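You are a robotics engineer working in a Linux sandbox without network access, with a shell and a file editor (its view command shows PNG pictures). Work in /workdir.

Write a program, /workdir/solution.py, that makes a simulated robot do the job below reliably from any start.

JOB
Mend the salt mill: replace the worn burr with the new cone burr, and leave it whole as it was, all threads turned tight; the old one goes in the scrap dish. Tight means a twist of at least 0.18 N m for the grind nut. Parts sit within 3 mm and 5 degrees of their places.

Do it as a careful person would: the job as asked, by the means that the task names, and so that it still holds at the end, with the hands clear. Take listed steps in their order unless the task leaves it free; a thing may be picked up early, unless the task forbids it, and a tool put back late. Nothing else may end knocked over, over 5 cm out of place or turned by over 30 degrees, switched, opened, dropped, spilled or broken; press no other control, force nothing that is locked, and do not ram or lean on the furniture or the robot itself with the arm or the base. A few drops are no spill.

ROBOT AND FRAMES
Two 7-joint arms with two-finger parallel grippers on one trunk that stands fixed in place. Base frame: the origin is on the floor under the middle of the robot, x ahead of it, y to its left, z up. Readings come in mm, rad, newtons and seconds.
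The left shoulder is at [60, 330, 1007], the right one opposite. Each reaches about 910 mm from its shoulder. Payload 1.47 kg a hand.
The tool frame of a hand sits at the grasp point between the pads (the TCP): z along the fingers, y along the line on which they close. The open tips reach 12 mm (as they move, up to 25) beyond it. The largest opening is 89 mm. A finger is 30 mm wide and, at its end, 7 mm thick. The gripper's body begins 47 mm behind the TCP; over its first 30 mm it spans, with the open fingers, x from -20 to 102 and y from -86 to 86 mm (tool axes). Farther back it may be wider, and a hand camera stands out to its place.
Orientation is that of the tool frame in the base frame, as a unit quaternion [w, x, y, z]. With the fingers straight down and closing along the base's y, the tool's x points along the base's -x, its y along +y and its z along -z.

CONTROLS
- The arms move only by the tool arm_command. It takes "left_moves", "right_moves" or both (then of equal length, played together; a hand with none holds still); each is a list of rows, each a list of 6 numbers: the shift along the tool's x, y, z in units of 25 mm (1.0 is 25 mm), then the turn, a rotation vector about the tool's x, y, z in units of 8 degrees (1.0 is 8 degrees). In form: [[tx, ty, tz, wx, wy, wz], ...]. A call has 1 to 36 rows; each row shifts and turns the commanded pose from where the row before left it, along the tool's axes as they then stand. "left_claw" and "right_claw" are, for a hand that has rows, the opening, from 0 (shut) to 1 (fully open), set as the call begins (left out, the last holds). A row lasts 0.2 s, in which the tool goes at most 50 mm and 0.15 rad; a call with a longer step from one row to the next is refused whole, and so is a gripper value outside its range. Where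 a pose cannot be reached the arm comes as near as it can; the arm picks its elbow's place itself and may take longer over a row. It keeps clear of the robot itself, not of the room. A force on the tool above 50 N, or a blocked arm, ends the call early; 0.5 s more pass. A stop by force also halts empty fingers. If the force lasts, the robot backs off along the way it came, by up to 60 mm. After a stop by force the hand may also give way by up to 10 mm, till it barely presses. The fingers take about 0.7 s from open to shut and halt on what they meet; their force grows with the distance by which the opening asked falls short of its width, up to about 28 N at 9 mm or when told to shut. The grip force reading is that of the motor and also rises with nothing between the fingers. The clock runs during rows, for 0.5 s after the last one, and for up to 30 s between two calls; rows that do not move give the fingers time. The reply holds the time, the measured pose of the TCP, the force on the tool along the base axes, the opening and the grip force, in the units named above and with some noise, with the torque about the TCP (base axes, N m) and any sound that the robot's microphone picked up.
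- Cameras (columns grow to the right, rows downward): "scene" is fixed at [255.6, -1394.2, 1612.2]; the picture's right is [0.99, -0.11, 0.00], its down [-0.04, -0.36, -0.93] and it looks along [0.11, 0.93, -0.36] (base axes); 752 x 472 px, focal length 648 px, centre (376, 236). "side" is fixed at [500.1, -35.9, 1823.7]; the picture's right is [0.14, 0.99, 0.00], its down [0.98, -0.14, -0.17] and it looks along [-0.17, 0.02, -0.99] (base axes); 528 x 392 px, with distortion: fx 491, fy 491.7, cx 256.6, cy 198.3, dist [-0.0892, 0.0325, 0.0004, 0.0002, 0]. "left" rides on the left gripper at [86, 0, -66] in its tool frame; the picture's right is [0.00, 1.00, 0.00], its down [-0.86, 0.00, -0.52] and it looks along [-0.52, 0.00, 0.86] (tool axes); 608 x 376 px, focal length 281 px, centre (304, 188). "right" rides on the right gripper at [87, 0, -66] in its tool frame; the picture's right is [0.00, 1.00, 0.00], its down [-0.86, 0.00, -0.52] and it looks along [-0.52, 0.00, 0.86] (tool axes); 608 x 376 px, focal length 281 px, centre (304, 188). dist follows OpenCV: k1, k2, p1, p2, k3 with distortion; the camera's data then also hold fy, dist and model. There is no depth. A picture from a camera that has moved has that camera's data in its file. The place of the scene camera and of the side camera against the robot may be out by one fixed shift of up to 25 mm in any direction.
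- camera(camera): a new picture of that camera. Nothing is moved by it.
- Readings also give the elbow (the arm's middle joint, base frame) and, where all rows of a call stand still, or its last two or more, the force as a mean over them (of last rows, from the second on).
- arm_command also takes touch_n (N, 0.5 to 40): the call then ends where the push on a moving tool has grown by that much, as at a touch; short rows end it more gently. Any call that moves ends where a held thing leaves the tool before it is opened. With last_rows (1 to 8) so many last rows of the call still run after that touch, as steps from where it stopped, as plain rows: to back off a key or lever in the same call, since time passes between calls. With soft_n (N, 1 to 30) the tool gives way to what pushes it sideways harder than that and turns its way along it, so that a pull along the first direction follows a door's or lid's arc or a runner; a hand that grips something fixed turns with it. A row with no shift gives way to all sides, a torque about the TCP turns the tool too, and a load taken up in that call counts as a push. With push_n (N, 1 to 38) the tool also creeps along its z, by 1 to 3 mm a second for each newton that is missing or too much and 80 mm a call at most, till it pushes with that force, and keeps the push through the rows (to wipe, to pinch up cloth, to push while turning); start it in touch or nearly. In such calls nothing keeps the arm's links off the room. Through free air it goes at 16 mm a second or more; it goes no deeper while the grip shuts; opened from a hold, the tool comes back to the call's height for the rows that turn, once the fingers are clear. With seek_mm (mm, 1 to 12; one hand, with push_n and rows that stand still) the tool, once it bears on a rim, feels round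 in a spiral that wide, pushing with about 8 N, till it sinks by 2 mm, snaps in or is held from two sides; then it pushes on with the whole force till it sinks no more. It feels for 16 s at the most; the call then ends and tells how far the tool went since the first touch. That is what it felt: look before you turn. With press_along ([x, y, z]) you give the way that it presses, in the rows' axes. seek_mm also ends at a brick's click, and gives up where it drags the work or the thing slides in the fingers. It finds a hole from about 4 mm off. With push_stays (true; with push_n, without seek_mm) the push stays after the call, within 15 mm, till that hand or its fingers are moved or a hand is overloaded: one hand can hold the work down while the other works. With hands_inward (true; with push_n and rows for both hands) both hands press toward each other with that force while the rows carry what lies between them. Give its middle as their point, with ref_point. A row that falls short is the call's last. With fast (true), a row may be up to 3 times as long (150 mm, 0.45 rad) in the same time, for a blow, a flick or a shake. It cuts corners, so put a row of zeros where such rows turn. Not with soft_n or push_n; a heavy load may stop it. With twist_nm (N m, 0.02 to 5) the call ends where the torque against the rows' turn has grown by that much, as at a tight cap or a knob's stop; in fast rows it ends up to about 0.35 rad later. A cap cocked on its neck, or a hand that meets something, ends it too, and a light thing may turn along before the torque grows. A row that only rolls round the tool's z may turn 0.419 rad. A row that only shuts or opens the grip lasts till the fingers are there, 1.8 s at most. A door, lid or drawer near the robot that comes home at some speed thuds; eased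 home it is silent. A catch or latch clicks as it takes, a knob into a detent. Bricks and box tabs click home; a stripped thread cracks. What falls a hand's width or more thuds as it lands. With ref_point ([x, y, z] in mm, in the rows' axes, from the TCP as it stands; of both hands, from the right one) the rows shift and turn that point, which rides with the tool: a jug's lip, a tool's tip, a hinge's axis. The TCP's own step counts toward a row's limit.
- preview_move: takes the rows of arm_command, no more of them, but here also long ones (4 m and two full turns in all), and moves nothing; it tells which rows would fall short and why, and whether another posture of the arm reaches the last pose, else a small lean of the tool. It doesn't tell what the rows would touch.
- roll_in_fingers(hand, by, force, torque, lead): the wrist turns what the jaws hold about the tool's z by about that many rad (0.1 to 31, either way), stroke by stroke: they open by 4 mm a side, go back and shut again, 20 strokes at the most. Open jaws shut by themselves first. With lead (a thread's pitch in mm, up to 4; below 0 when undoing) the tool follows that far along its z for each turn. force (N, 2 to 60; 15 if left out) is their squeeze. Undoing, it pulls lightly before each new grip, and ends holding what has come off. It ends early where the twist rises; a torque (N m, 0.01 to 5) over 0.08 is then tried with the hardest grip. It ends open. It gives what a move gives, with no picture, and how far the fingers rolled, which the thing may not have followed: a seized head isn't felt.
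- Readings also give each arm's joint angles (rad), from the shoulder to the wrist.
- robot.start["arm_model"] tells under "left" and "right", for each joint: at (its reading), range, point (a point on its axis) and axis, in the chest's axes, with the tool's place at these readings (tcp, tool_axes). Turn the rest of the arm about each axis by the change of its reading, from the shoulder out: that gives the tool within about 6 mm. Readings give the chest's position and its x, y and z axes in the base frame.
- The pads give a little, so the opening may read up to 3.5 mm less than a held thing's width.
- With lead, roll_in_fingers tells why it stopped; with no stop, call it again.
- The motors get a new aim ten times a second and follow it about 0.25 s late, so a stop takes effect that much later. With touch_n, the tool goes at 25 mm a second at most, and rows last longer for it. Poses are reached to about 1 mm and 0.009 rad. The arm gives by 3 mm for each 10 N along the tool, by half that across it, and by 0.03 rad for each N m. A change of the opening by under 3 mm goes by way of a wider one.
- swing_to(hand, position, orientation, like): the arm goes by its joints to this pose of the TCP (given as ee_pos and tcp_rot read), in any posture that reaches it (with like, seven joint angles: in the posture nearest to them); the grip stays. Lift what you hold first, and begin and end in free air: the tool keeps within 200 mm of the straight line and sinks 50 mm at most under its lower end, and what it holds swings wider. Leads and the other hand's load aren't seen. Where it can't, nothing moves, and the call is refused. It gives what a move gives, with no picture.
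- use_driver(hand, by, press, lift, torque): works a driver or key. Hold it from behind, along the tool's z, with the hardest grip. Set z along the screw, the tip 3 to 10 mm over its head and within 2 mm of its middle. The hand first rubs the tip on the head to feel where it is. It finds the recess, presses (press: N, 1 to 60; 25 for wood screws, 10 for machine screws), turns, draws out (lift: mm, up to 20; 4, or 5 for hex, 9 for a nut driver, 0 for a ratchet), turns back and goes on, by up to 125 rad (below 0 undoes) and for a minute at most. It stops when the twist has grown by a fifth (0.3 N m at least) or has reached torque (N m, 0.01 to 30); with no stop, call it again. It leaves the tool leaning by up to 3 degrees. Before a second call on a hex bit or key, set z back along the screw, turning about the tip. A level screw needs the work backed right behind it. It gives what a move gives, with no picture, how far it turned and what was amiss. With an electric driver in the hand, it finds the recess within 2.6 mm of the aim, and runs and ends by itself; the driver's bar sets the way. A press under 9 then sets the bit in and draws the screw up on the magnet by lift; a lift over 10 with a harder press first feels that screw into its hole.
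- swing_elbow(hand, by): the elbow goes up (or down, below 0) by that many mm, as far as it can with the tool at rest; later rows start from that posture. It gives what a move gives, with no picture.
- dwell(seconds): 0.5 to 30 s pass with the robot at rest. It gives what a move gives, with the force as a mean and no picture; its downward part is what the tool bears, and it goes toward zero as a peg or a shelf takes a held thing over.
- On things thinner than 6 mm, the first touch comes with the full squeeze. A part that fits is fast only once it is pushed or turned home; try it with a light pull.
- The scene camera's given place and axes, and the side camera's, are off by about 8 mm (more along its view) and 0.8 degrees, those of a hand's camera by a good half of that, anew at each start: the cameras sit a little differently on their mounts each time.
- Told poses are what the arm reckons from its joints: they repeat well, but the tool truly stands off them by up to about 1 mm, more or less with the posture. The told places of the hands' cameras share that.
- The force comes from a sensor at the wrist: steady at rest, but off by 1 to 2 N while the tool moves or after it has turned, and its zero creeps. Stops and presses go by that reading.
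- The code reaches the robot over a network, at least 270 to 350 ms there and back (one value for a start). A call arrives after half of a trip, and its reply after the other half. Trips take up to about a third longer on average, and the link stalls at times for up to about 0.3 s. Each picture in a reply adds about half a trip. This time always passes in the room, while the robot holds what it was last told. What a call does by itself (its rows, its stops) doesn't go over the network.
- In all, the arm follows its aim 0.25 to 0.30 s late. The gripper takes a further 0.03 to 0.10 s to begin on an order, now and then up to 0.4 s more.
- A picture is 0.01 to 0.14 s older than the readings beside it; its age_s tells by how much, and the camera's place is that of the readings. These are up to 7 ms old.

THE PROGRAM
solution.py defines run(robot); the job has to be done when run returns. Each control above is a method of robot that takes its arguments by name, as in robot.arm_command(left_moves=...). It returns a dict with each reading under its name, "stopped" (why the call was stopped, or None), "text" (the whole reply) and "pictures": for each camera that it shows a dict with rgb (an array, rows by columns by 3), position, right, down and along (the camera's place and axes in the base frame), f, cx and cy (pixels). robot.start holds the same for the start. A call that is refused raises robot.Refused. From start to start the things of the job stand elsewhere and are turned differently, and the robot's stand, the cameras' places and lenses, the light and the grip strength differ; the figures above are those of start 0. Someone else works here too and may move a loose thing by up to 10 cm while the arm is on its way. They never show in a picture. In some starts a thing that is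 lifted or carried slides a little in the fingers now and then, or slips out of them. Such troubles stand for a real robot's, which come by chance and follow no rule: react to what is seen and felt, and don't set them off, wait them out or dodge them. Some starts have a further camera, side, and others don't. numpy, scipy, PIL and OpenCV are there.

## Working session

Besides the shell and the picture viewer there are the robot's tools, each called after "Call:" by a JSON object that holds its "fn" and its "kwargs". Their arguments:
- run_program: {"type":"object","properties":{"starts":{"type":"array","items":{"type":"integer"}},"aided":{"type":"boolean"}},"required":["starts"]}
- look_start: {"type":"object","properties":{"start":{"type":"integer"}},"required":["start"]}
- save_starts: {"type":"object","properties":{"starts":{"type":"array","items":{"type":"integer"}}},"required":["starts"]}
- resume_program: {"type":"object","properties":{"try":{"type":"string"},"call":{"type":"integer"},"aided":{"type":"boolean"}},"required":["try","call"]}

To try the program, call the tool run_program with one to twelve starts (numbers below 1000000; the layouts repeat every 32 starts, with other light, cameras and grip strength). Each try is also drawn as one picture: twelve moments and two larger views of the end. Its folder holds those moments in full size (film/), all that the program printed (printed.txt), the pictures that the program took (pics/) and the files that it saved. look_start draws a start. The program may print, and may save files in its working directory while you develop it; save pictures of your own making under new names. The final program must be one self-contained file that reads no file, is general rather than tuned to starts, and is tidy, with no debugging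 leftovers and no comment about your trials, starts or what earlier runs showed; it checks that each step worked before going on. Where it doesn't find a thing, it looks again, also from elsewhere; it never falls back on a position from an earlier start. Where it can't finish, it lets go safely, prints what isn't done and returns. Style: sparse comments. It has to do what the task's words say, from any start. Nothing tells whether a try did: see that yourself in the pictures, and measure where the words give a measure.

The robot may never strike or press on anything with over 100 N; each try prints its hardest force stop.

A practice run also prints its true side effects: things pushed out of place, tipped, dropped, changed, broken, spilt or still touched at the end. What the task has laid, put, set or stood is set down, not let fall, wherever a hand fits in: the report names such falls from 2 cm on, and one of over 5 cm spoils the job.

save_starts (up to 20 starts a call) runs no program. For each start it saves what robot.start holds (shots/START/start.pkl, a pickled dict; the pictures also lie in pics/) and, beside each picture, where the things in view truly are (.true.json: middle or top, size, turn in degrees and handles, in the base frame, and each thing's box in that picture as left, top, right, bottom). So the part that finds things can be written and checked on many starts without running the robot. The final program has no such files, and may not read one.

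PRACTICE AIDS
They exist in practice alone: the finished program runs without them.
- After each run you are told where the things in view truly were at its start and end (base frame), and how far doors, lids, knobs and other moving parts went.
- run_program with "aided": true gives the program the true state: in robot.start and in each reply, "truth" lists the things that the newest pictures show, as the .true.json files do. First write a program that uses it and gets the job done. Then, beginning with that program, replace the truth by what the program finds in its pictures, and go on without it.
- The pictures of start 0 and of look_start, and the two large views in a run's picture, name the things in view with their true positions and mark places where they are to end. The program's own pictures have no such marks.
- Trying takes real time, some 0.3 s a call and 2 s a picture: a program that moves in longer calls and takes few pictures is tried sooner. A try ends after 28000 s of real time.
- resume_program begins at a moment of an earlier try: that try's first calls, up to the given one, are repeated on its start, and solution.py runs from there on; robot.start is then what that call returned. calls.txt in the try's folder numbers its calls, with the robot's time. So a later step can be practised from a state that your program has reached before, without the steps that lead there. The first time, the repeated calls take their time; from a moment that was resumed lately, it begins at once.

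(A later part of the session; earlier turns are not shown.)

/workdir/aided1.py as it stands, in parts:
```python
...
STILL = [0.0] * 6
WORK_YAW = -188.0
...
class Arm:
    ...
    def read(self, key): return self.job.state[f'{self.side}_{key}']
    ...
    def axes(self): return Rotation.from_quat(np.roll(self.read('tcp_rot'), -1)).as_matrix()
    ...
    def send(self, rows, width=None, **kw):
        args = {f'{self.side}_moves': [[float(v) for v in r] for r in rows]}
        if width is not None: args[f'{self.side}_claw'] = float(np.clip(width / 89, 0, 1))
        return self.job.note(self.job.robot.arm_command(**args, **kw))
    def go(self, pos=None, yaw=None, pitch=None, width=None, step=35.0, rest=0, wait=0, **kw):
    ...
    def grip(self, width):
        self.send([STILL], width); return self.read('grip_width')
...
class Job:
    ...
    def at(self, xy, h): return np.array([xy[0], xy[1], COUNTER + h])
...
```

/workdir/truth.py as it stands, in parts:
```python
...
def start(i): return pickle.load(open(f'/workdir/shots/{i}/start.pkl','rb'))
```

```bash
cd /workdir && cat aided1.py
```

```text
import json
import numpy as np
from scipy.spatial.transform import Rotation

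COUNTER = 890.0
UP = np.array([0.0, 0.0, 1.0])
STILL = [0.0] * 6
WORK_YAW = -188.0
STROKE = 160.0
PARTS = {'mill cap': (28, 50, -12), 'grind nut': (14, 14, 11.5), 'worn burr': (14.5, 26, 11), 'cone burr': (14.5, 26, 11)}

def tool_axes(yaw, pitch=0.0):
    return Rotation.from_euler('ZY', [yaw, -pitch], degrees=True).as_matrix() @ np.diag([-1.0, 1.0, -1.0])

class Dropped(Exception): pass

class Arm:
    def __init__(self, job, side):
        self.job, self.side = job, side
        model = job.robot.start['arm_model'][side]
        pts = np.array(model['point']) + job.robot.start['chest position']
        self.shoulder = pts[0]
        self.span = np.linalg.norm(pts[3] - pts[1]) + np.linalg.norm(pts[5] - pts[3])
        self.yaw, self.pitch = 0.0, 0.0
        self.sync()
    def read(self, key): return self.job.state[f'{self.side}_{key}']
    @property
    def pos(self): return np.array(self.read('ee_pos'), float)
    @property
    def axes(self): return Rotation.from_quat(np.roll(self.read('tcp_rot'), -1)).as_matrix()
    def sync(self): self.aim, self.aim_axes = self.pos, self.axes
    def slack(self, pos, axes):
        v = pos - 247 * axes[:, 2] - self.shoulder
        along = v @ axes[:, 2]
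        return self.span - 12 - np.hypot(np.linalg.norm(v - along * axes[:, 2]) - 76, along)
    def leaned(self, pos, axes):
        out = pos - self.shoulder
        about = np.cross(out, UP); about /= np.linalg.norm(about)
        for deg in np.arange(0, 50, 0.5):
            a = Rotation.from_rotvec(about * np.radians(deg)).as_matrix() @ axes
            if self.slack(pos, a) >= 0: break
        return a
    def send(self, rows, width=None, **kw):
        args = {f'{self.side}_moves': [[float(v) for v in r] for r in rows]}
        if width is not None: args[f'{self.side}_claw'] = float(np.clip(width / 89, 0, 1))
        return self.job.note(self.job.robot.arm_command(**args, **kw))
    def go(self, pos=None, yaw=None, pitch=None, width=None, step=35.0, rest=0, wait=0, **kw):
        pos = self.aim if pos is None else np.array(pos, float)
        yaw = self.yaw if yaw is None else yaw
        pitch = self.pitch if pitch is None else pitch
        d = np.linalg.norm(pos - self.aim)
        turn = 22.0 if d < 2 and pitch == 0 == self.pitch and self.slack(pos, tool_axes(0)) > 0 else 7.0
        n = int(np.ceil(max(d / step, np.hypot(yaw - self.yaw, pitch - self.pitch) / turn, 1)))
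        rows, p, a, p0 = [STILL] * wait, self.aim, self.aim_axes, self.aim
        for t in np.arange(1, n + 1) / n:
            q = p0 + t * (pos - p0)
            b = self.leaned(q, tool_axes(self.yaw + t * (yaw - self.yaw), self.pitch + t * (pitch - self.pitch)))
            w = Rotation.from_matrix(a.T @ b).as_rotvec()
            k = int(np.ceil(max(np.linalg.norm(w) / (0.41 if np.linalg.norm(w[:2]) < 1e-4 and turn > 7 else 0.145), 1)))
            for _ in range(k):
                rows.append([*(a.T @ (q - p) / k / 25), *(np.degrees(w) / k / 8)])
                a = a @ Rotation.from_rotvec(w / k).as_matrix()
            p, a = q, b
        rows += [STILL] * rest
        self.aim, self.aim_axes, self.yaw, self.pitch = p, a, yaw, pitch
        while rows:
            r = self.send(rows[:36], width, **kw); rows = rows[36:]
            if r['stopped']:
                self.sync()
                y = np.degrees(np.arctan2(-self.axes[0, 1], self.axes[1, 1]))
                self.yaw = y + 360 * round((yaw - y) / 360)
                if 'touch_n' not in kw and 'twist_nm' not in kw or not ('changed by' in r['stopped'] or 'torque grew' in r['stopped']):
                    print('  STOP', self.side, r['stopped'])
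                    if self.job.held and self.side == 'right': raise Dropped
                return r
        err = np.linalg.norm(self.pos - self.aim)
        if err > 4 and not self.job.loaded:
            print('  short', self.side, pos.round(), yaw, pitch, self.pos, self.read('joint angles'), [l for l in r['text'].split('\n') if not l.startswith(('left_', 'right_', 'chest', 'time'))])
            self.sync()
        return r
    def settle(self):
        target = self.aim
        for _ in range(3):
            err = self.pos - target
            if np.linalg.norm(err) < 0.6: break
            self.aim = target + 0.7 * err
            self.go(target, rest=1)
    def grip(self, width):
        self.send([STILL], width); return self.read('grip_width')
    def force(self):
        return np.array(self.send([STILL] * 2)[f'{self.side}_mean force'])
    def push(self, n, rows=6, **kw):
        r = self.send([STILL] * rows, push_n=n, **kw); self.sync(); return r

def hand_points(w):
    boxes = [((-15, 15), (w/2, w/2+14), (-35, 22)), ((-15, 15), (-w/2-14, -w/2), (-35, 22)), ((-18, 18), (-w/2-42, w/2+42), (-100, -40)),
             ((-38, 38), (-56, 56), (-200, -65)), ((-60, -38), (-20, 20), (-135, -95)), ((40, 110), (-14, 14), (-120, -55))]
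    return np.vstack([np.stack(np.meshgrid(*[np.linspace(a, b, int((b-a)/14)+2) for a, b in box]), -1).reshape(-1, 3) for box in boxes])

class Job:
    def __init__(self, robot):
        self.robot, self.state, self.truth, self.log = robot, {}, {}, []
        self.held, self.rel, self.loaded = None, None, False
        self.note(robot.start)
        self.left, self.right = Arm(self, 'left'), Arm(self, 'right')
        self.mill_top = 155
        self.parked = {}
    def note(self, r):
        self.state.update(r)
        if r.get('heard'): print(f"  [{self.state['time']}] heard", r['heard'])
        t = r.get('truth') or []
        for o in (t.get('things', []) if isinstance(t, dict) else t):
            old = self.truth.get(o['name']); self.truth[o['name']] = o
            if 'centre' not in o: continue
            if o['name'] == self.held:
                rel = np.r_[self.right.axes.T @ (np.array(o['centre']) - self.right.pos), o['tilt']]
                if self.rel is None or np.abs(rel - self.rel).max() > 1.8:
                    if self.rel is not None: print(f"  [{self.state['time']}] SLID {self.held} {self.rel.round(1)} -> {rel.round(1)} tcp {self.right.pos} w {self.right.read('grip_width')}")
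                    self.rel = rel
            elif old and np.linalg.norm(np.array(o['centre'][:2]) - old['centre'][:2]) > 4 and o['name'] in (*PARTS, 'salt mill', 'scrap dish'):
                print(f"  [{self.state['time']}] MOVED {o['name']} {old['centre']} {old['yaw']} -> {o['centre']} {o['yaw']} tilt {o['tilt']} L {self.state['left_ee_pos']} R {self.state['right_ee_pos']}")
        return r
    def look(self, tag, cam='right'):
        r = self.note(self.robot.camera(camera=cam))
        self.log.append(dict(tag=tag, cam=cam, time=self.state['time'], pos=self.state[cam + '_ee_pos'], rot=self.state[cam + '_tcp_rot'], width=self.state[cam + '_grip_width'],
                             held=self.held, truth={n: o for n, o in self.truth.items() if n in (*PARTS, 'salt mill', 'scrap dish', 'teaspoon')}))
        json.dump(self.log, open('log.json', 'w'))
    def xy(self, name): return np.array(self.truth[name]['centre'][:2])
    def at(self, xy, h): return np.array([xy[0], xy[1], COUNTER + h])
    def say(self, s): print(f"[{self.state['time']:.0f}] {s}", flush=True)

    def best_pose(self, pos, width, leans=(0,), prefer=None, skip=()):
        obs = [(*self.xy('salt mill'), 30, 116), (*self.xy('salt mill'), 28 if self.mill_top == 155 else 15, self.mill_top)]
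        obs += [(*self.xy(n), PARTS[n][0], PARTS[n][1]) for n in self.parked if n not in skip]
        if 'scrap dish' in self.truth and 'scrap dish' not in skip: obs.append((*self.xy('scrap dish'), 60, 20))
        if 'kettle base' in self.truth: obs.append((*self.xy('kettle base'), 110, 240))
        obs = np.array(obs); H = hand_points(width); out = pos - self.right.shoulder
        radial = np.degrees(np.arctan2(out[1], out[0])); best = None
        for pitch in leans:
            for yaw in np.arange(radial - 335, radial - 20, 10):
                a = tool_axes(yaw, pitch)
                if self.right.slack(pos, a) < 5: continue
                P = H @ a.T + pos
                c = np.maximum(np.linalg.norm(P[:, None, :2] - obs[:, :2], axis=2) - obs[:, 2], P[:, None, 2] - COUNTER - obs[:, 3]).min()
                s = min(c, 25) - 0.8 * abs(pitch) - 0.02 * abs(yaw - (self.right.yaw if prefer is None else prefer))
                if best is None or s > best[0]: best = (s, yaw, pitch, c)
        return best[1], best[2]

    def travel(self, pos, yaw, pitch=0.0, width=None):
        arm = self.right
        top = max(COUNTER + 195, pos[2])
        if arm.aim[2] < top - 1: arm.go([*arm.aim[:2], top], step=25)
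        arm.go([*pos[:2], top], yaw, pitch, width, step=30)
        if pos[2] < top: arm.go(pos, step=25)

    def hold_mill(self, tag):
        L, R = self.left, self.right
        d = np.array([np.cos(np.radians(-8)), np.sin(np.radians(-8)), 0])
        for _ in range(4):
            m = self.xy('salt mill')
            self.travel(self.at(m, 200), WORK_YAW, width=89); self.look(tag + '_above')
            m = self.xy('salt mill'); g = self.at(m, 76) - 8 * d
            if L.pitch == 0: L.go([g[0] - 110, max(g[1] + 120, 150), COUNTER + 200], -8, 55, 89)
            L.go(g - 130 * d + 40 * UP); L.go(g - 75 * d)
            self.look(tag + '_pre'); self.look(tag + '_pre', 'left')
            if np.linalg.norm(self.xy('salt mill') - m) < 4: break
            L.go(g - 150 * d + 60 * UP)
        L.go(g, step=15); L.settle(); w = L.grip(0)
        self.say(f"held {w} F {L.read('contact_force')} mill {self.truth['salt mill']['centre']} tilt {self.truth['salt mill']['tilt']}")
        for y in (WORK_YAW + 70, WORK_YAW - 70):
            R.go(self.at(self.xy('salt mill'), 185), y); self.look(tag + '_held')
        self.axis = self.xy('salt mill')
        R.go(yaw=WORK_YAW)

    def let_go(self):
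        L = self.left
        d = np.array([np.cos(np.radians(-8)), np.sin(np.radians(-8)), 0])
        L.grip(89); L.go(L.aim - 75 * d, step=20); L.go(L.aim - 40 * d + 100 * UP)
        L.go([330, 380, 1150], 0, 0)

    def free_spot(self, r):
        m = self.xy('salt mill'); best = None
        edge = self.truth['kitchen scale']['centre'][0] - 355 if 'kitchen scale' in self.truth else m[0] - 120
        for x in np.arange(edge + 70, edge + 190, 10):
            for y in np.arange(m[1] - 330, m[1] - 110, 10):
                p = np.array([x, y])
                c = min([np.linalg.norm(p - self.xy(n)) - PARTS[n][0] for n in self.parked] + [np.linalg.norm(p - self.xy('scrap dish')) - 65, np.linalg.norm(p - m) - 70]) - r
                s = min(c, 55) - 0.1 * np.linalg.norm(p - m) - 0.1 * abs(x - edge - 130)
                if best is None or s > best[0]: best = (s, p)
        return best[1]

    def close_on(self, name):
        w = self.right.grip(0)
        self.held, self.rel = name, None
        self.look('grip_' + name)
        return abs(w - 2 * PARTS[name][0]) < 3

    def put(self, name, xy, yaw, pitch=0.0, floor=0.0):
        R = self.right; r, h, over = PARTS[name]
        z = floor + h + over
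        self.travel(self.at(xy, z + 16), yaw, pitch); self.look('carry_' + name)
        R.go(self.at(xy, z - 6), step=3, touch_n=2)
        self.say(f"put {name} dz {R.pos[2] - COUNTER - z:.1f}")
        self.held = None
        R.grip(min(2 * r + 22, 89)); self.parked[name] = xy
        R.go(R.aim + 45 * UP, step=20); self.look('put_' + name)

    def pick(self, name, prefer=None):
        R = self.right; r, h, over = PARTS[name]; width = min(2 * r + 24, 89)
        for _ in range(5):
            o = self.truth[name]
            if o['tilt'] > 10: raise RuntimeError(f'{name} tipped {o}')
            xy = self.xy(name); pos = self.at(xy, h + over)
            yaw, pitch = self.best_pose(pos, width, (0, 10, -10, 18, -18, 26, -26, 34, -34), prefer, (name,))
            if prefer is not None and pitch == 0: yaw = prefer
            self.travel(pos + 100 * UP, yaw, pitch, width); self.look('far_' + name)
            if np.linalg.norm(self.xy(name) - xy) > 5: continue
            R.go(pos + (h + 14 - (h + over - 22)) * UP, step=25); self.look('near_' + name)
            if np.linalg.norm(self.xy(name) - xy) > 5: continue
            R.go(pos, step=15); R.settle()
            if self.close_on(name):
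                self.parked.pop(name, None); return
            self.held = None; R.grip(width)
        raise RuntimeError('pick')

    def insert(self, name, rim, seat, n=5):
        R = self.right; r, h, over = PARTS[name]
        self.travel(self.at(self.axis, max(144, self.mill_top) + 12 + h + over), WORK_YAW); self.look('over_' + name)
        off = self.xy(name) - R.pos[:2]
        xy = self.axis - off
        R.go(self.at(xy, rim + 3 + h + over), step=10); R.settle(); self.look('ready_' + name)
        R.go(self.at(xy, seat + h + over - 4), step=2.5, touch_n=2)
        z0 = R.pos[2] - COUNTER - h - over
        R.push(n); z1 = R.pos[2] - COUNTER - h - over
        if z1 > rim - 3: R.push(8, 3, seek_mm=5)
        self.say(f"insert {name} touch {z0:.1f} push {z1:.1f} end {R.pos[2] - COUNTER - h - over:.1f} seat {seat} F {R.read('contact_force')} {self.truth[name]['centre']} {self.truth[name]['tilt']}")

    def retry(self, name, fn):
        for _ in range(3):
            try: return fn()
            except Dropped:
                self.held = None; self.right.grip(0); self.look('drop_' + name); self.note(self.robot.camera(camera='scene')); self.note(self.robot.dwell(seconds=2))
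                self.say(f"DROPPED {self.truth[name]} tcp {self.right.pos}")
                raise

    def run(self):
        L, R = self.left, self.right
        self.look('start')
        L.go([330, 380, 1150], 0, 0)
        for y in (60, -120, -300):
            R.go([400, y, 1150], -20 if y < -200 else 0, 0); self.look('survey')
        self.parked['cone burr'] = self.xy('cone burr')
        R.go([420, -200, 1130], -100)
        self.hold_mill('cap')
        R.go(self.at(self.axis, 155 - 12), step=15); R.settle(); self.close_on('mill cap')
        self.loaded = True; R.go(R.aim + 15 * UP, step=3); self.loaded = False
        self.mill_top = 145
        self.retry('mill cap', lambda: self.put('mill cap', self.free_spot(28), WORK_YAW))
        self.travel(self.at(self.axis, 185), WORK_YAW, width=44); self.look('nut_on')
        self.axis = self.xy('salt mill')
        z = 145 + 11.5; R.go(self.at(self.axis, z), step=15); R.settle()
        for k in range(25):
            R.go(self.at(self.axis, z), WORK_YAW - STROKE / 2, width=40, wait=2 if k else 0); R.grip(0)
            z += STROKE / 360
            f0 = R.go(self.at(self.axis, z), WORK_YAW + STROKE / 2, rest=2)['right_mean force'][2]
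            if k > 9:
                f1 = R.go(self.at(self.axis, z + 2), rest=3)['right_mean force'][2]
                print('   pull', k, f0, f1)
                if f1 - f0 > -1.5 and f1 > -2.5: break
        self.held, self.rel = 'grind nut', None
        R.go(R.aim + 14 * UP, step=4); self.mill_top = 144
        self.retry('grind nut', lambda: self.put('grind nut', self.free_spot(14), WORK_YAW))
        self.travel(self.at(self.axis, 180), WORK_YAW, width=46); self.look('worn_on')
        R.go(self.at(self.axis, 131 + 11), step=15); R.settle(); self.close_on('worn burr')
        def scrap():
            R.go(R.aim + 48 * UP, step=6); self.look('worn_off')
            self.let_go()
            for _ in range(3):
                xy = self.xy('scrap dish'); pos = self.at(xy, 41)
                yaw, pitch = self.best_pose(pos, 50, (0, 6, -6, 12, -12, 18, -18, 26, -26), None, ('scrap dish',))
                self.travel(pos + 90 * UP, yaw, pitch); self.look('far_dish')
                if np.linalg.norm(self.xy('scrap dish') - xy) < 5: break
            R.go(pos + 30 * UP, step=20); self.look('near_dish')
            R.go(pos - 8 * UP, step=3, touch_n=2); self.held = None
            R.grip(48); R.go(R.aim + 50 * UP, step=20); self.look('put_worn burr')
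            self.say(f"scrap {self.truth['worn burr']['centre']} tilt {self.truth['worn burr']['tilt']} dish {xy} pitch {pitch}")
        self.retry('worn burr', scrap)
        self.pick('cone burr')
        def stage():
            xy = self.free_spot(14.5); pitch = R.pitch
            yaw, _ = self.best_pose(self.at(xy, 37), 52, (pitch,))
            self.put('cone burr', xy, yaw, pitch)
        self.retry('cone burr', stage)
        self.hold_mill('bare')
        self.pick('cone burr', WORK_YAW)
        self.retry('cone burr', lambda: self.insert('cone burr', 144, 105))
        self.held = None; R.grip(46); R.go(self.at(self.axis, 180), step=15); self.look('burr_on')
        self.pick('grind nut', WORK_YAW)
        self.retry('grind nut', lambda: self.insert('grind nut', 144, 137))
        self.held = None; z = 151 + 11.5
        for k in range(25):
            R.go(self.at(self.axis, z), WORK_YAW + STROKE / 2, width=40, wait=2); R.grip(0)
            z -= STROKE / 360
            r = R.go(self.at(self.axis, z), WORK_YAW - STROKE / 2, twist_nm=0.1)
            if r['stopped']:
                self.say(f"twist stop k {k} yaw {R.yaw:.0f} T {R.read('ft_torque')} {L.read('ft_torque')} nut {self.truth['grind nut']['centre']} {self.truth['grind nut']['yaw']} {r['stopped'][:30]}")
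                if self.truth['grind nut']['centre'][2] < 1028.5: break
        R.go(self.at(self.axis, 156.5), WORK_YAW + 30, width=40, wait=2); R.force(); t0 = R.read('ft_torque')[2]; l0 = L.read('ft_torque')[2]; R.grip(0); T = []
        for k in range(30):
            R.go(yaw=R.yaw - 2.5, rest=2); T.append((round(R.read('ft_torque')[2] - t0, 2), round(L.read('ft_torque')[2] - l0, 2)))
            if T[-1][0] - T[-1][1] > 0.56: break
        self.say(f'tight {T}')
        R.grip(44); R.go(self.at(self.axis, 185), WORK_YAW, step=15); self.look('nut_back'); self.mill_top = 145
        self.pick('mill cap', WORK_YAW)
        self.retry('mill cap', lambda: self.insert('mill cap', 115, 105, 18))
        self.held = None; R.grip(89); R.go(self.at(self.axis, 195), step=15); self.look('cap_back')
        self.let_go(); self.look('end')
        self.say(str([(n, self.truth[n]['centre'], self.truth[n]['yaw'], self.truth[n]['tilt']) for n in ('salt mill', 'mill cap')]))

def run(robot):
    try: Job(robot).run()
    except Dropped: print('ended by drop')
```

```bash
cd /workdir; ls; ls runs runs/015_start1 | head -60; cat truth.py montage.py
```

```text
aided1.py
e1.py
e10.py
e2.py
e3.py
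e4.py
e5.py
e6.py
e7.py
e8.py
e9.py
kin.py
lib0.py
montage.py
pics
runs
shots
solution.py
start0
truth.py
v
runs:
003_start3
004_start3
005_start3
006_start3
007_start3
008_start3
009_start3
010_start3
011_start3
012_start3
013_start3
014_start1
014_start4
015_start1
015_start4

runs/015_start1:
calls.txt
film
film.png
log.json
pics
printed.txt
solution.py
import json,glob,pickle
def truth(i):
    d={}
    for f in glob.glob(f'/workdir/shots/{i}/pics/*.true.json'):
        for o in json.load(open(f))['things']: d[o['name']]=o
    return d
def start(i): return pickle.load(open(f'/workdir/shots/{i}/start.pkl','rb'))
import sys,cv2,numpy as np
def montage(files,out,cols=3,scale=1.0,labels=None):
    ims=[]
    for i,f in enumerate(files):
        im=cv2.imread(f) if isinstance(f,str) else f
        if im is None: continue
        if scale!=1: im=cv2.resize(im,None,fx=scale,fy=scale,interpolation=cv2.INTER_AREA if scale<1 else cv2.INTER_CUBIC)
        im=im.copy()
        lab=labels[i] if labels else (f[-32:] if isinstance(f,str) else str(i))
        cv2.putText(im,lab,(3,12),cv2.FONT_HERSHEY_SIMPLEX,0.42,(0,255,255),1)
        ims.append(im)
    h=max(i.shape[0] for i in ims); w=max(i.shape[1] for i in ims)
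    rows=(len(ims)+cols-1)//cols
    M=np.zeros((rows*h,cols*w,3),np.uint8)
    for k,im in enumerate(ims):
        r,c=divmod(k,cols); M[r*h:r*h+im.shape[0],c*w:c*w+im.shape[1]]=im
    cv2.imwrite(out,M)
if __name__=='__main__':
    montage(sys.argv[4:],sys.argv[1],int(sys.argv[2]),float(sys.argv[3]))
```

```bash
cd /workdir && cat runs/015_start4/printed.txt | head -80; echo ------; cat runs/015_start1/printed.txt | head -80; sed -n 60,110p runs/015_start4/calls.txt | cut -c1-260
```

```text
[32] held 55.1 F [0.3, 0.0, -0.9] mill [655.0, -146.0, 962.0] tilt 0
  [45.3] heard pop
[54] put mill cap dz 0.0
  short right [ 655. -146. 1051.] -268.0 0.0 [ 655.  -145.9 1055.1] [0.461, 0.597, -0.283, 0.979, 0.155, 1.585, 1.765] ["right joints allow a turn about the tool's z of: [1.396, -5.061]"]
  short right [ 655. -146. 1051.] -108.0 0.0 [ 655.  -146.8 1055.5] [0.206, 0.579, 0.159, 0.995, -0.086, 1.569, -0.92] ["right joints allow a turn about the tool's z of: [4.189, -2.269]"]
   pull 10 7.18 8.91
  short right [ 655. -146. 1067.] -108.0 0.0 [ 655.7 -145.6 1059.1] [0.218, 0.607, 0.155, 0.934, -0.094, 1.613, -0.916] ["right joints allow a turn about the tool's z of: [4.189, -2.269]"]
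  [152.4] SLID grind nut [ 0.6 -0.8 22.1  0. ] -> [-1.  -1.5 33.1  4. ] tcp [ 654.9 -144.7 1081.1] w 23.1
  short right [ 656. -146. 1085.] -108.0 0.0 [ 654.9 -144.7 1081.1] [0.223, 0.644, 0.157, 0.812, -0.089, 1.695, -0.92] ["right joints allow a turn about the tool's z of: [4.189, -2.269]"]
  [153.3] SLID grind nut [-1.  -1.5 33.1  4. ] -> [-0.3 -0.9 58.2  1. ] tcp [ 654.4 -145.5 1091.2] w 0.0
  STOP right stopped in row 1 (right hand): the held thing left the tool; the commanded pose is now the measured one
[158] DROPPED {'name': 'grind nut', 'centre': [654.0, -145.0, 1033.0], 'size': [28.0, 28.0, 14.0], 'yaw': -93.0, 'tilt': 1, 'foot_top_z': [1026.0, 1041.0]} tcp [ 654.6 -145.  1090.4]
ended by drop
------
[32] held 55.6 F [-0.7, -2.2, 0.8] mill [522.0, -59.0, 962.0] tilt 0
  [47.9] heard pop
[56] put mill cap dz 0.4
  short right [ 522.  -59. 1051.] -268.0 0.0 [ 521.9  -58.9 1055.2] [0.447, 0.201, 0.094, 1.539, -0.014, 1.405, 2.077] ["right joints allow a turn about the tool's z of: [0.873, -5.236]"]
   pull 10 8.09 5.56
   pull 11 0.45 -3.24
   pull 12 0.52 -3.16
   pull 13 0.54 0.01
[199] put grind nut dz -0.7
  [232.4] SLID worn burr [-0.2  0.4 24.1  0. ] -> [ 0.   0.4 24.7  5. ] tcp [ 464.5  178.6 1084.6] w 28.4
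  [234.1] SLID worn burr [ 0.   0.4 24.7  5. ] -> [-0.1 -0.1 24.5  0. ] tcp [ 465.1  177.9 1020.5] w 28.4
[243] scrap [465.0, 178.0, 907.0] tilt 0 dish [465. 178.] pitch 0
[268] put cone burr dz 0.1
[291] held 55.6 F [-0.3, -0.8, 0.8] mill [522.0, -58.0, 962.0] tilt 0
[328] insert cone burr touch 130.0 push 117.0 end 117.0 seat 105 F [0.0, -0.1, -0.3] [522.0, -58.0, 1020.0] 0
[357] insert grind nut touch 142.2 push 136.8 end 136.8 seat 137 F [-1.2, -1.4, 5.8] [522.0, -58.0, 1034.0] 0
  short right [ 522.  -58. 1052.] -108.0 0.0 [ 521.8  -57.2 1047.6] [0.15, 0.213, 0.438, 1.569, -0.094, 1.377, -0.658] ["right joints allow a turn about the tool's z of: [3.665, -2.443]"]
[446] twist stop k 11 yaw -133 T [0.04, -0.01, 0.01] [0.04, 0.05, -0.07] nut [522.0, -58.0, 1029.0] -88.0 stopped in row 3 (right hand):
[465] twist stop k 14 yaw -166 T [0.03, -0.01, -0.06] [0.06, 0.02, 0.05] nut [522.0, -58.0, 1028.0] -101.0 stopped in row 5 (right hand):
[496] tight [(0.09, -0.15), (0.11, -0.19), (0.12, -0.17), (0.08, -0.11), (0.1, -0.11), (0.13, -0.16), (0.17, -0.22), (0.2, -0.25), (0.15, -0.22), (0.14, -0.19), (0.13, -0.19), (0.08, -0.14), (0.1, -0.12), (0.1, -0.15), (0.13, -0.2), (0.19, -0.26), (0.23, -0.28), (0.35, -0.42)]
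  [521.6] heard snap
[522] insert mill cap touch 106.8 push 105.3 end 105.3 seat 105 F [-5.2, -3.2, 17.1] [522.0, -58.0, 1020.0] 0
  short right [ 522.  -58. 1085.] -187.79580024036872 0.0 [ 522.8  -57.8 1072.6] [0.333, 0.211, 0.229, 1.482, -0.045, 1.454, 0.698] ["right joints allow a turn about the tool's z of: [2.443, -3.84]"]
[534] [('salt mill', [522.0, -58.0, 962.0], -100.0, 0), ('mill cap', [522.0, -58.0, 1020.0], -100.0, 0)]
60 111.8 s arm_command
61 113.0 s arm_command
62 115.9 s arm_command
63 119.0 s arm_command
64 120.2 s arm_command
65 123.1 s arm_command
66 126.3 s arm_command
67 127.7 s arm_command
68 130.6 s arm_command
69 133.6 s arm_command
70 134.8 s arm_command
71 137.7 s arm_command
72 140.7 s arm_command
73 141.9 s arm_command
74 147.8 s arm_command
75 149.4 s arm_command
76 151.0 s arm_command
77 152.4 s arm_command
78 153.3 s arm_command
79 154.4 s arm_command
80 154.7 s camera
81 155.1 s camera
82 158.1 s dwell
```

View /workdir/runs/015_start1/film.png

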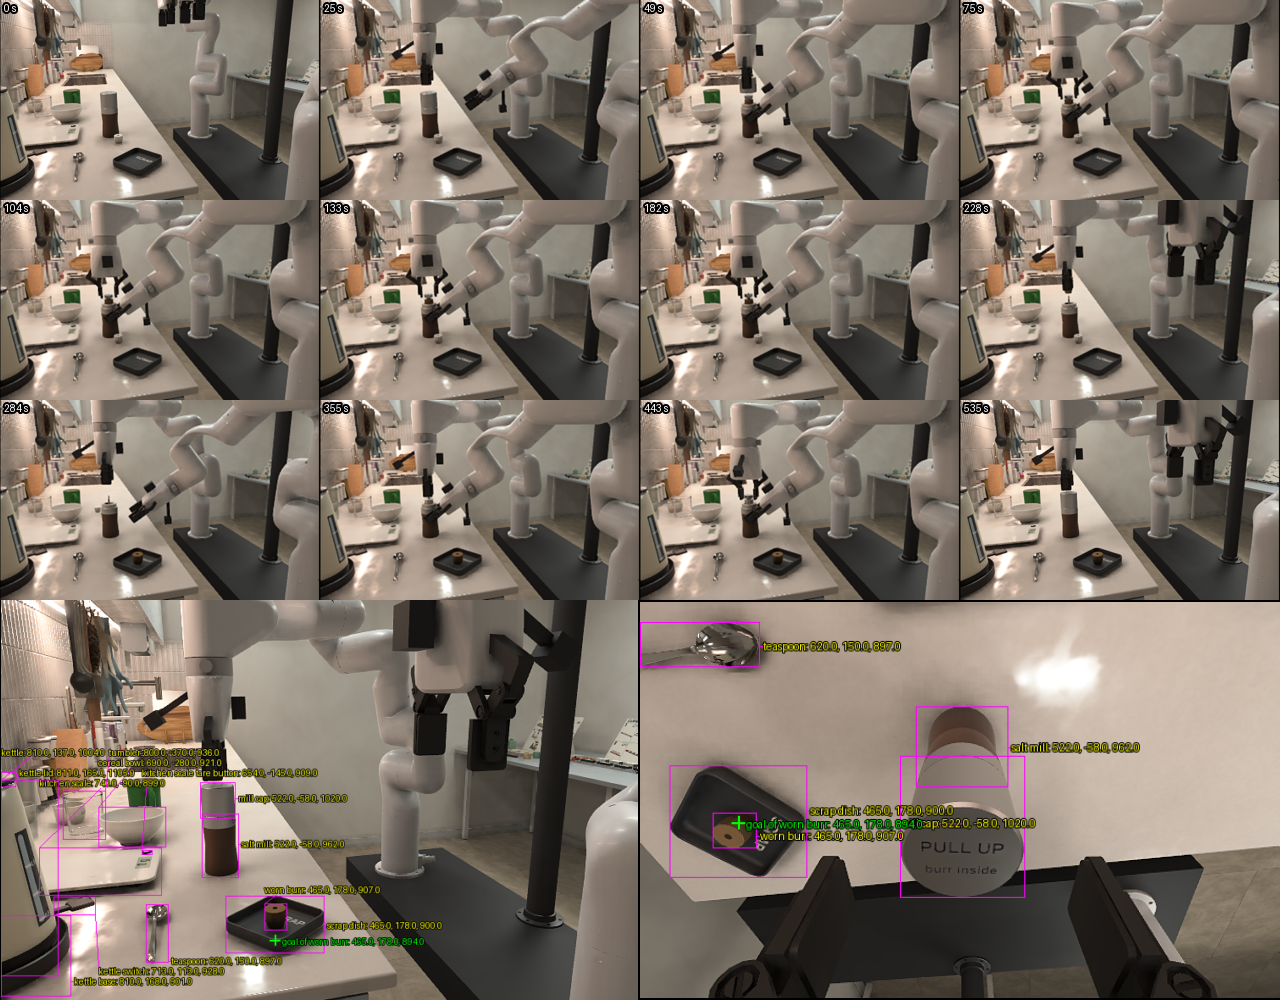

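```bash
cd /workdir && sed -n 28,48p runs/015_start4/calls.txt | cut -c1-200
python3 - <<'E'
src=open('aided1.py').read()
src=src[:src.index('def run(robot):')]
src+='''
def run(robot):
    J=Job(robot); R=J.right
    y=np.degrees(np.arctan2(-R.axes[0,1],R.axes[1,1])); R.yaw=y+360*round((WORK_YAW-y)/360)
    print(R.pos,R.yaw,R.read('grip_width'))
    print(robot.start['text'][-900:])
    ax=np.array([655.,-146.]); J.loaded=True
    z=190
    R.go(J.at(ax,z),width=40)
    for k in range(3):
        R.go(J.at(ax,z),WORK_YAW-80,width=40,wait=2); a=R.pos-R.aim
        z+=0.44
        R.go(J.at(ax,z),WORK_YAW+80); print('air',a.round(1),(R.pos-R.aim).round(1))
    z=156.5
    R.go(J.at(ax,z),width=40,step=15)
    for k in range(4):
        r=R.go(J.at(ax,z),WORK_YAW-80,width=40,wait=2); a=R.pos-R.aim
        R.grip(0); b=R.pos-R.aim; fb=R.read('contact_force')
        z+=0.44*(k<2)
        r=R.go(J.at(ax,z),WORK_YAW+80); print('nut',a.round(1),b.round(1),fb,(R.pos-R.aim).round(1),R.read('contact_force'))
    print(r['text'][-700:])
    R.grip(40); print((R.pos-R.aim).round(1))
    R.go(J.at(ax,190),WORK_YAW); print((R.pos-R.aim).round(1))
    R.grip(15); R.go(J.at(ax,160),step=3,touch_n=2); print('touch',R.pos,R.read('contact_force'))
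    p0=R.pos
    r=R.send([STILL]*6,push_n=18); print('push',R.pos,R.read('contact_force')); print(r['text'][-500:])
    R.send([STILL]*3); print('after',R.pos,R.read('contact_force'))
    R.send([[0,0,-1,0,0,0]]); print('up25',R.pos,R.read('contact_force'))
'''
open('solution.py','w').write(src)
E
```

```text
28 46.5 s arm_command
29 48.5 s arm_command
30 50.7 s arm_command
31 51.0 s camera
32 53.6 s arm_command
33 54.8 s arm_command
34 56.2 s arm_command
35 56.5 s camera
36 59.4 s arm_command
37 61.4 s arm_command
38 62.5 s arm_command
39 62.8 s camera
40 64.2 s arm_command
41 65.4 s arm_command
42 67.0 s arm_command
43 68.5 s arm_command
44 71.3 s arm_command
45 74.7 s arm_command
46 75.9 s arm_command
47 79.5 s arm_command
48 82.6 s arm_command
```

Call:
{"fn": "resume_program", "kwargs": {"try": "015_start4", "call": 39, "aided": true}}

```text
start 4: the program ran to its end; ended at 123 s after 27 calls; force stops 0; side effects: sm body is still touched; picture: runs/016_start4/film.png
truly, at the start (base frame, mm): salt mill middle [655.0, -146.0, 962.0], turned -60.0 degrees; cone burr middle [682.0, 64.0, 903.0], turned 164.0 degrees; mill cap middle [655.0, -146.0, 1020.0], turned -60.0 degrees; scrap top [597.0, 163.0, 894.0], turned -106.0 degrees
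truly, at the end (base frame, mm): salt mill middle [655.0, -146.0, 962.0], turned -60.0 degrees; cone burr middle [682.0, 64.0, 903.0], turned 164.0 degrees; grind nut middle [655.0, -146.0, 1030.0], turned -140.0 degrees; mill cap middle [666.0, -305.0, 915.0], turned -60.0 degrees; worn burr middle [655.0, -146.0, 1008.0], turned -60.0 degrees; scrap top [597.0, 163.0, 894.0], turned -106.0 degrees; kitchen scale tare button middle [804.0, -195.0, 909.0], slid to -0.0 (shut 0.0, open 2.0); kitchen scale middle [890.0, -140.0, 899.0], turned -90.0 degrees; teaspoon middle [770.0, 100.0, 897.0], turned -90.0 degrees; cereal bowl middle [840.0, -330.0, 921.0], turned -90.0 degrees; kettle switch middle [863.0, 62.0, 928.0], turned to 0.0 degrees (shut 0.0, open 14.0); scrap dish middle [597.0, 163.0, 900.0], turned -106.0 degrees; cutlery drawer middle [751.0, -373.0, 750.0], slid to 0.0 (shut 0.0, open 420.0); kettle middle [960.0, 86.0, 1004.0], turned -90.0 degrees; tumbler middle [950.0, -420.0, 936.0], turned -90.0 degrees; kettle base middle [960.0, 118.0, 901.0], turned -90.0 degrees
truly, parts that move: kitchen scale tare button slides from 0 (shut) to 2 (open) mm: -0 at the start, -0 to -0 on the way, -0 at the end; kettle switch turns from 0 (shut) to 14 (open) degrees: 0 at the start, 0 to 0 on the way, 0 at the end; cutlery drawer slides from 0 (shut) to 420 (open) mm: 0 at the start, 0 to 0 on the way, 0 at the end; cloth drawer slides from 0 (shut) to 420 (open) mm: 0 at the start, 0 to 0 on the way, 0 at the end
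[ 654.9 -146.6 1073.7] -188.14627481315003 43.6
taken
air [0.1 0.2 0.9] [ 0.3 -0.2  1.1]
air [0.8 0.1 1.2] [ 0.5 -0.7  1.1]
air [0.2 0.5 1.3] [ 0.4 -0.3  2.3]
nut [-0.3  0.6  0.9] [0.4 0.1 1.7] [1.7, 0.3, 0.4] [ 0.3 -0.8  1.9] [-0.4, -2.5, 0.3]
nut [0.4 0.6 1.7] [0.2 0.5 2.1] [-0.8, -0.4, 0.8] [ 0.3 -1.   2. ] [0.0, -2.5, 0.1]
nut [-0.1  0.7  2.3] [0.7 0.7 2.5] [0.1, 0.7, 0.5] [ 0.  -1.   3.1] [-1.1, -2.3, 2.3]
nut [ 0.3 -0.2  1.5] [ 0.2 -0.4  2.6] [0.4, -0.5, 0.4] [ 0.1 -0.8  3.1] [-0.1, -2.4, 2.4]
_force: [0.4, 0.4, -0.5]
left_ft_torque: [-0.18, 0.01, 0.08]
left_grip_width: 55.1
left_gripper_force: 27.9
left_joint angles: [0.597, 0.621, 0.216, 1.489, -1.377, 0.597, -1.515]
left_elbow: [228.9, 202.1, 1215.1]
right_ee_pos: [655.1, -146.8, 1050.5]
right_tcp_rot: [0.0, 0.808, 0.589, 0.001]
right_contact_force: [-0.1, -2.4, 2.4]
right_ft_torque: [-0.07, 0.12, -0.02]
right_grip_width: 28.1
right_gripper_force: 28.1
right_joint angles: [0.195, 0.579, 0.176, 1.011, -0.094, 1.559, -0.916]
right_elbow: [257.9, -281.1, 1223.9]
right joints allow a turn about the tool's z of: [4.189, -2.269]
chest position: [0.1, -0.1, 1007.0]
chest axes: [[1.0, 0.0, 0.0001], [0.0, 1.0, 0.0], [-0.0001, 0.0, 1.0]]
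[0.2 0.5 1.9]
[-0.2  0.4  1.5]
touch [ 654.7 -145.9 1062.1] [-0.4, 0.5, 0.4]
push [ 654.5 -146.1 1062. ] [-2.4, -0.4, 17.3]
6.1, 1062.0]
right_tcp_rot: [-0.001, 0.998, -0.069, 0.01]
right_contact_force: [-2.4, -0.4, 17.3]
right_mean force: [-2.29, -0.18, 13.74]
right_ft_torque: [-0.22, 0.18, 0.0]
right_grip_width: 15.2
right_gripper_force: 0.9
right_joint angles: [0.321, 0.56, -0.033, 1.004, 0.014, 1.56, 0.429]
right_elbow: [251.0, -268.0, 1226.9]
right joints allow a turn about the tool's z of: [2.793, -3.665]
chest position: [-0.3, -0.1, 1007.0]
chest axes: [[1.0, 0.0, 0.0004], [0.0, 1.0, 0.0], [-0.0004, 0.0, 1.0]]
after [ 654.5 -146.1 1062. ] [-2.6, -0.3, 17.5]
up25 [ 654.9 -145.2 1073.5] [0.0, 0.3, 0.0]
```

```bash
cd /workdir; ls -l --time-style=full-iso runs/015_start1 runs/015_start4 runs/014_start1 runs/016_start4 | cut -c24-120; ls -l --time-style=full-iso runs/015_start1/pics | sed -n '2,4p;$p' | cut -c24-120; ls -l --time-style=full-iso aided1.py | cut -c24-120; grep -c camera runs/015_start1/calls.txt; ls runs/015_start1/pics | wc -l
```

```text
t     15 1970-01-01 00:00:00.000000000 +0000 calls.txt
t   4096 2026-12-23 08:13:13.788934430 +0000 film
t 939984 1970-01-01 00:00:00.000000000 +0000 film.png
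t   4096 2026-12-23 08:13:06.606948234 +0000 pics
t    708 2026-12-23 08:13:06.616934752 +0000 printed.txt
t  18326 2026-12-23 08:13:04.606324181 +0000 solution.py



t    6540 1970-01-01 00:00:00.000000000 +0000 calls.txt
t    4096 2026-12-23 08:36:00.052873072 +0000 film
t 1565572 1970-01-01 00:00:00.000000000 +0000 film.png
t   59875 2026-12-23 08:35:04.428875570 +0000 log.json
t    4096 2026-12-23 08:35:04.411789430 +0000 pics
t    2187 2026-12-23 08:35:04.428875570 +0000 printed.txt
t   18411 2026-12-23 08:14:00.922766620 +0000 solution.py



t    1735 1970-01-01 00:00:00.000000000 +0000 calls.txt
t    4096 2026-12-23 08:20:41.440914326 +0000 film
t 1570793 1970-01-01 00:00:00.000000000 +0000 film.png
t   13757 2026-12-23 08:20:01.168916135 +0000 log.json
t    4096 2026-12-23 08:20:03.014524684 +0000 pics
t    1412 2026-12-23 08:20:07.188915865 +0000 printed.txt
t   18411 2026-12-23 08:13:56.919246477 +0000 solution.py



t    1383 1970-01-01 00:00:00.000000000 +0000 calls.txt
t    4096 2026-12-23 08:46:35.096844553 +0000 film
t 1562480 1970-01-01 00:00:00.000000000 +0000 film.png
t    4096 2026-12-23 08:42:03.240723171 +0000 pics
t    1923 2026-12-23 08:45:35.000847252 +0000 printed.txt
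t   19667 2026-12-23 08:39:44.407174903 +0000 solution.py
t    193 1970-01-01 00:00:00.000000000 +0000 000_left.json
t 276299 1970-01-01 00:00:00.000000000 +0000 000_left.png
t    194 1970-01-01 00:00:00.000000000 +0000 000_right.json
t 254706 1970-01-01 00:00:00.000000000 +0000 334_right.png
t 18411 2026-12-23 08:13:25.056500344 +0000 aided1.py
50
108
```

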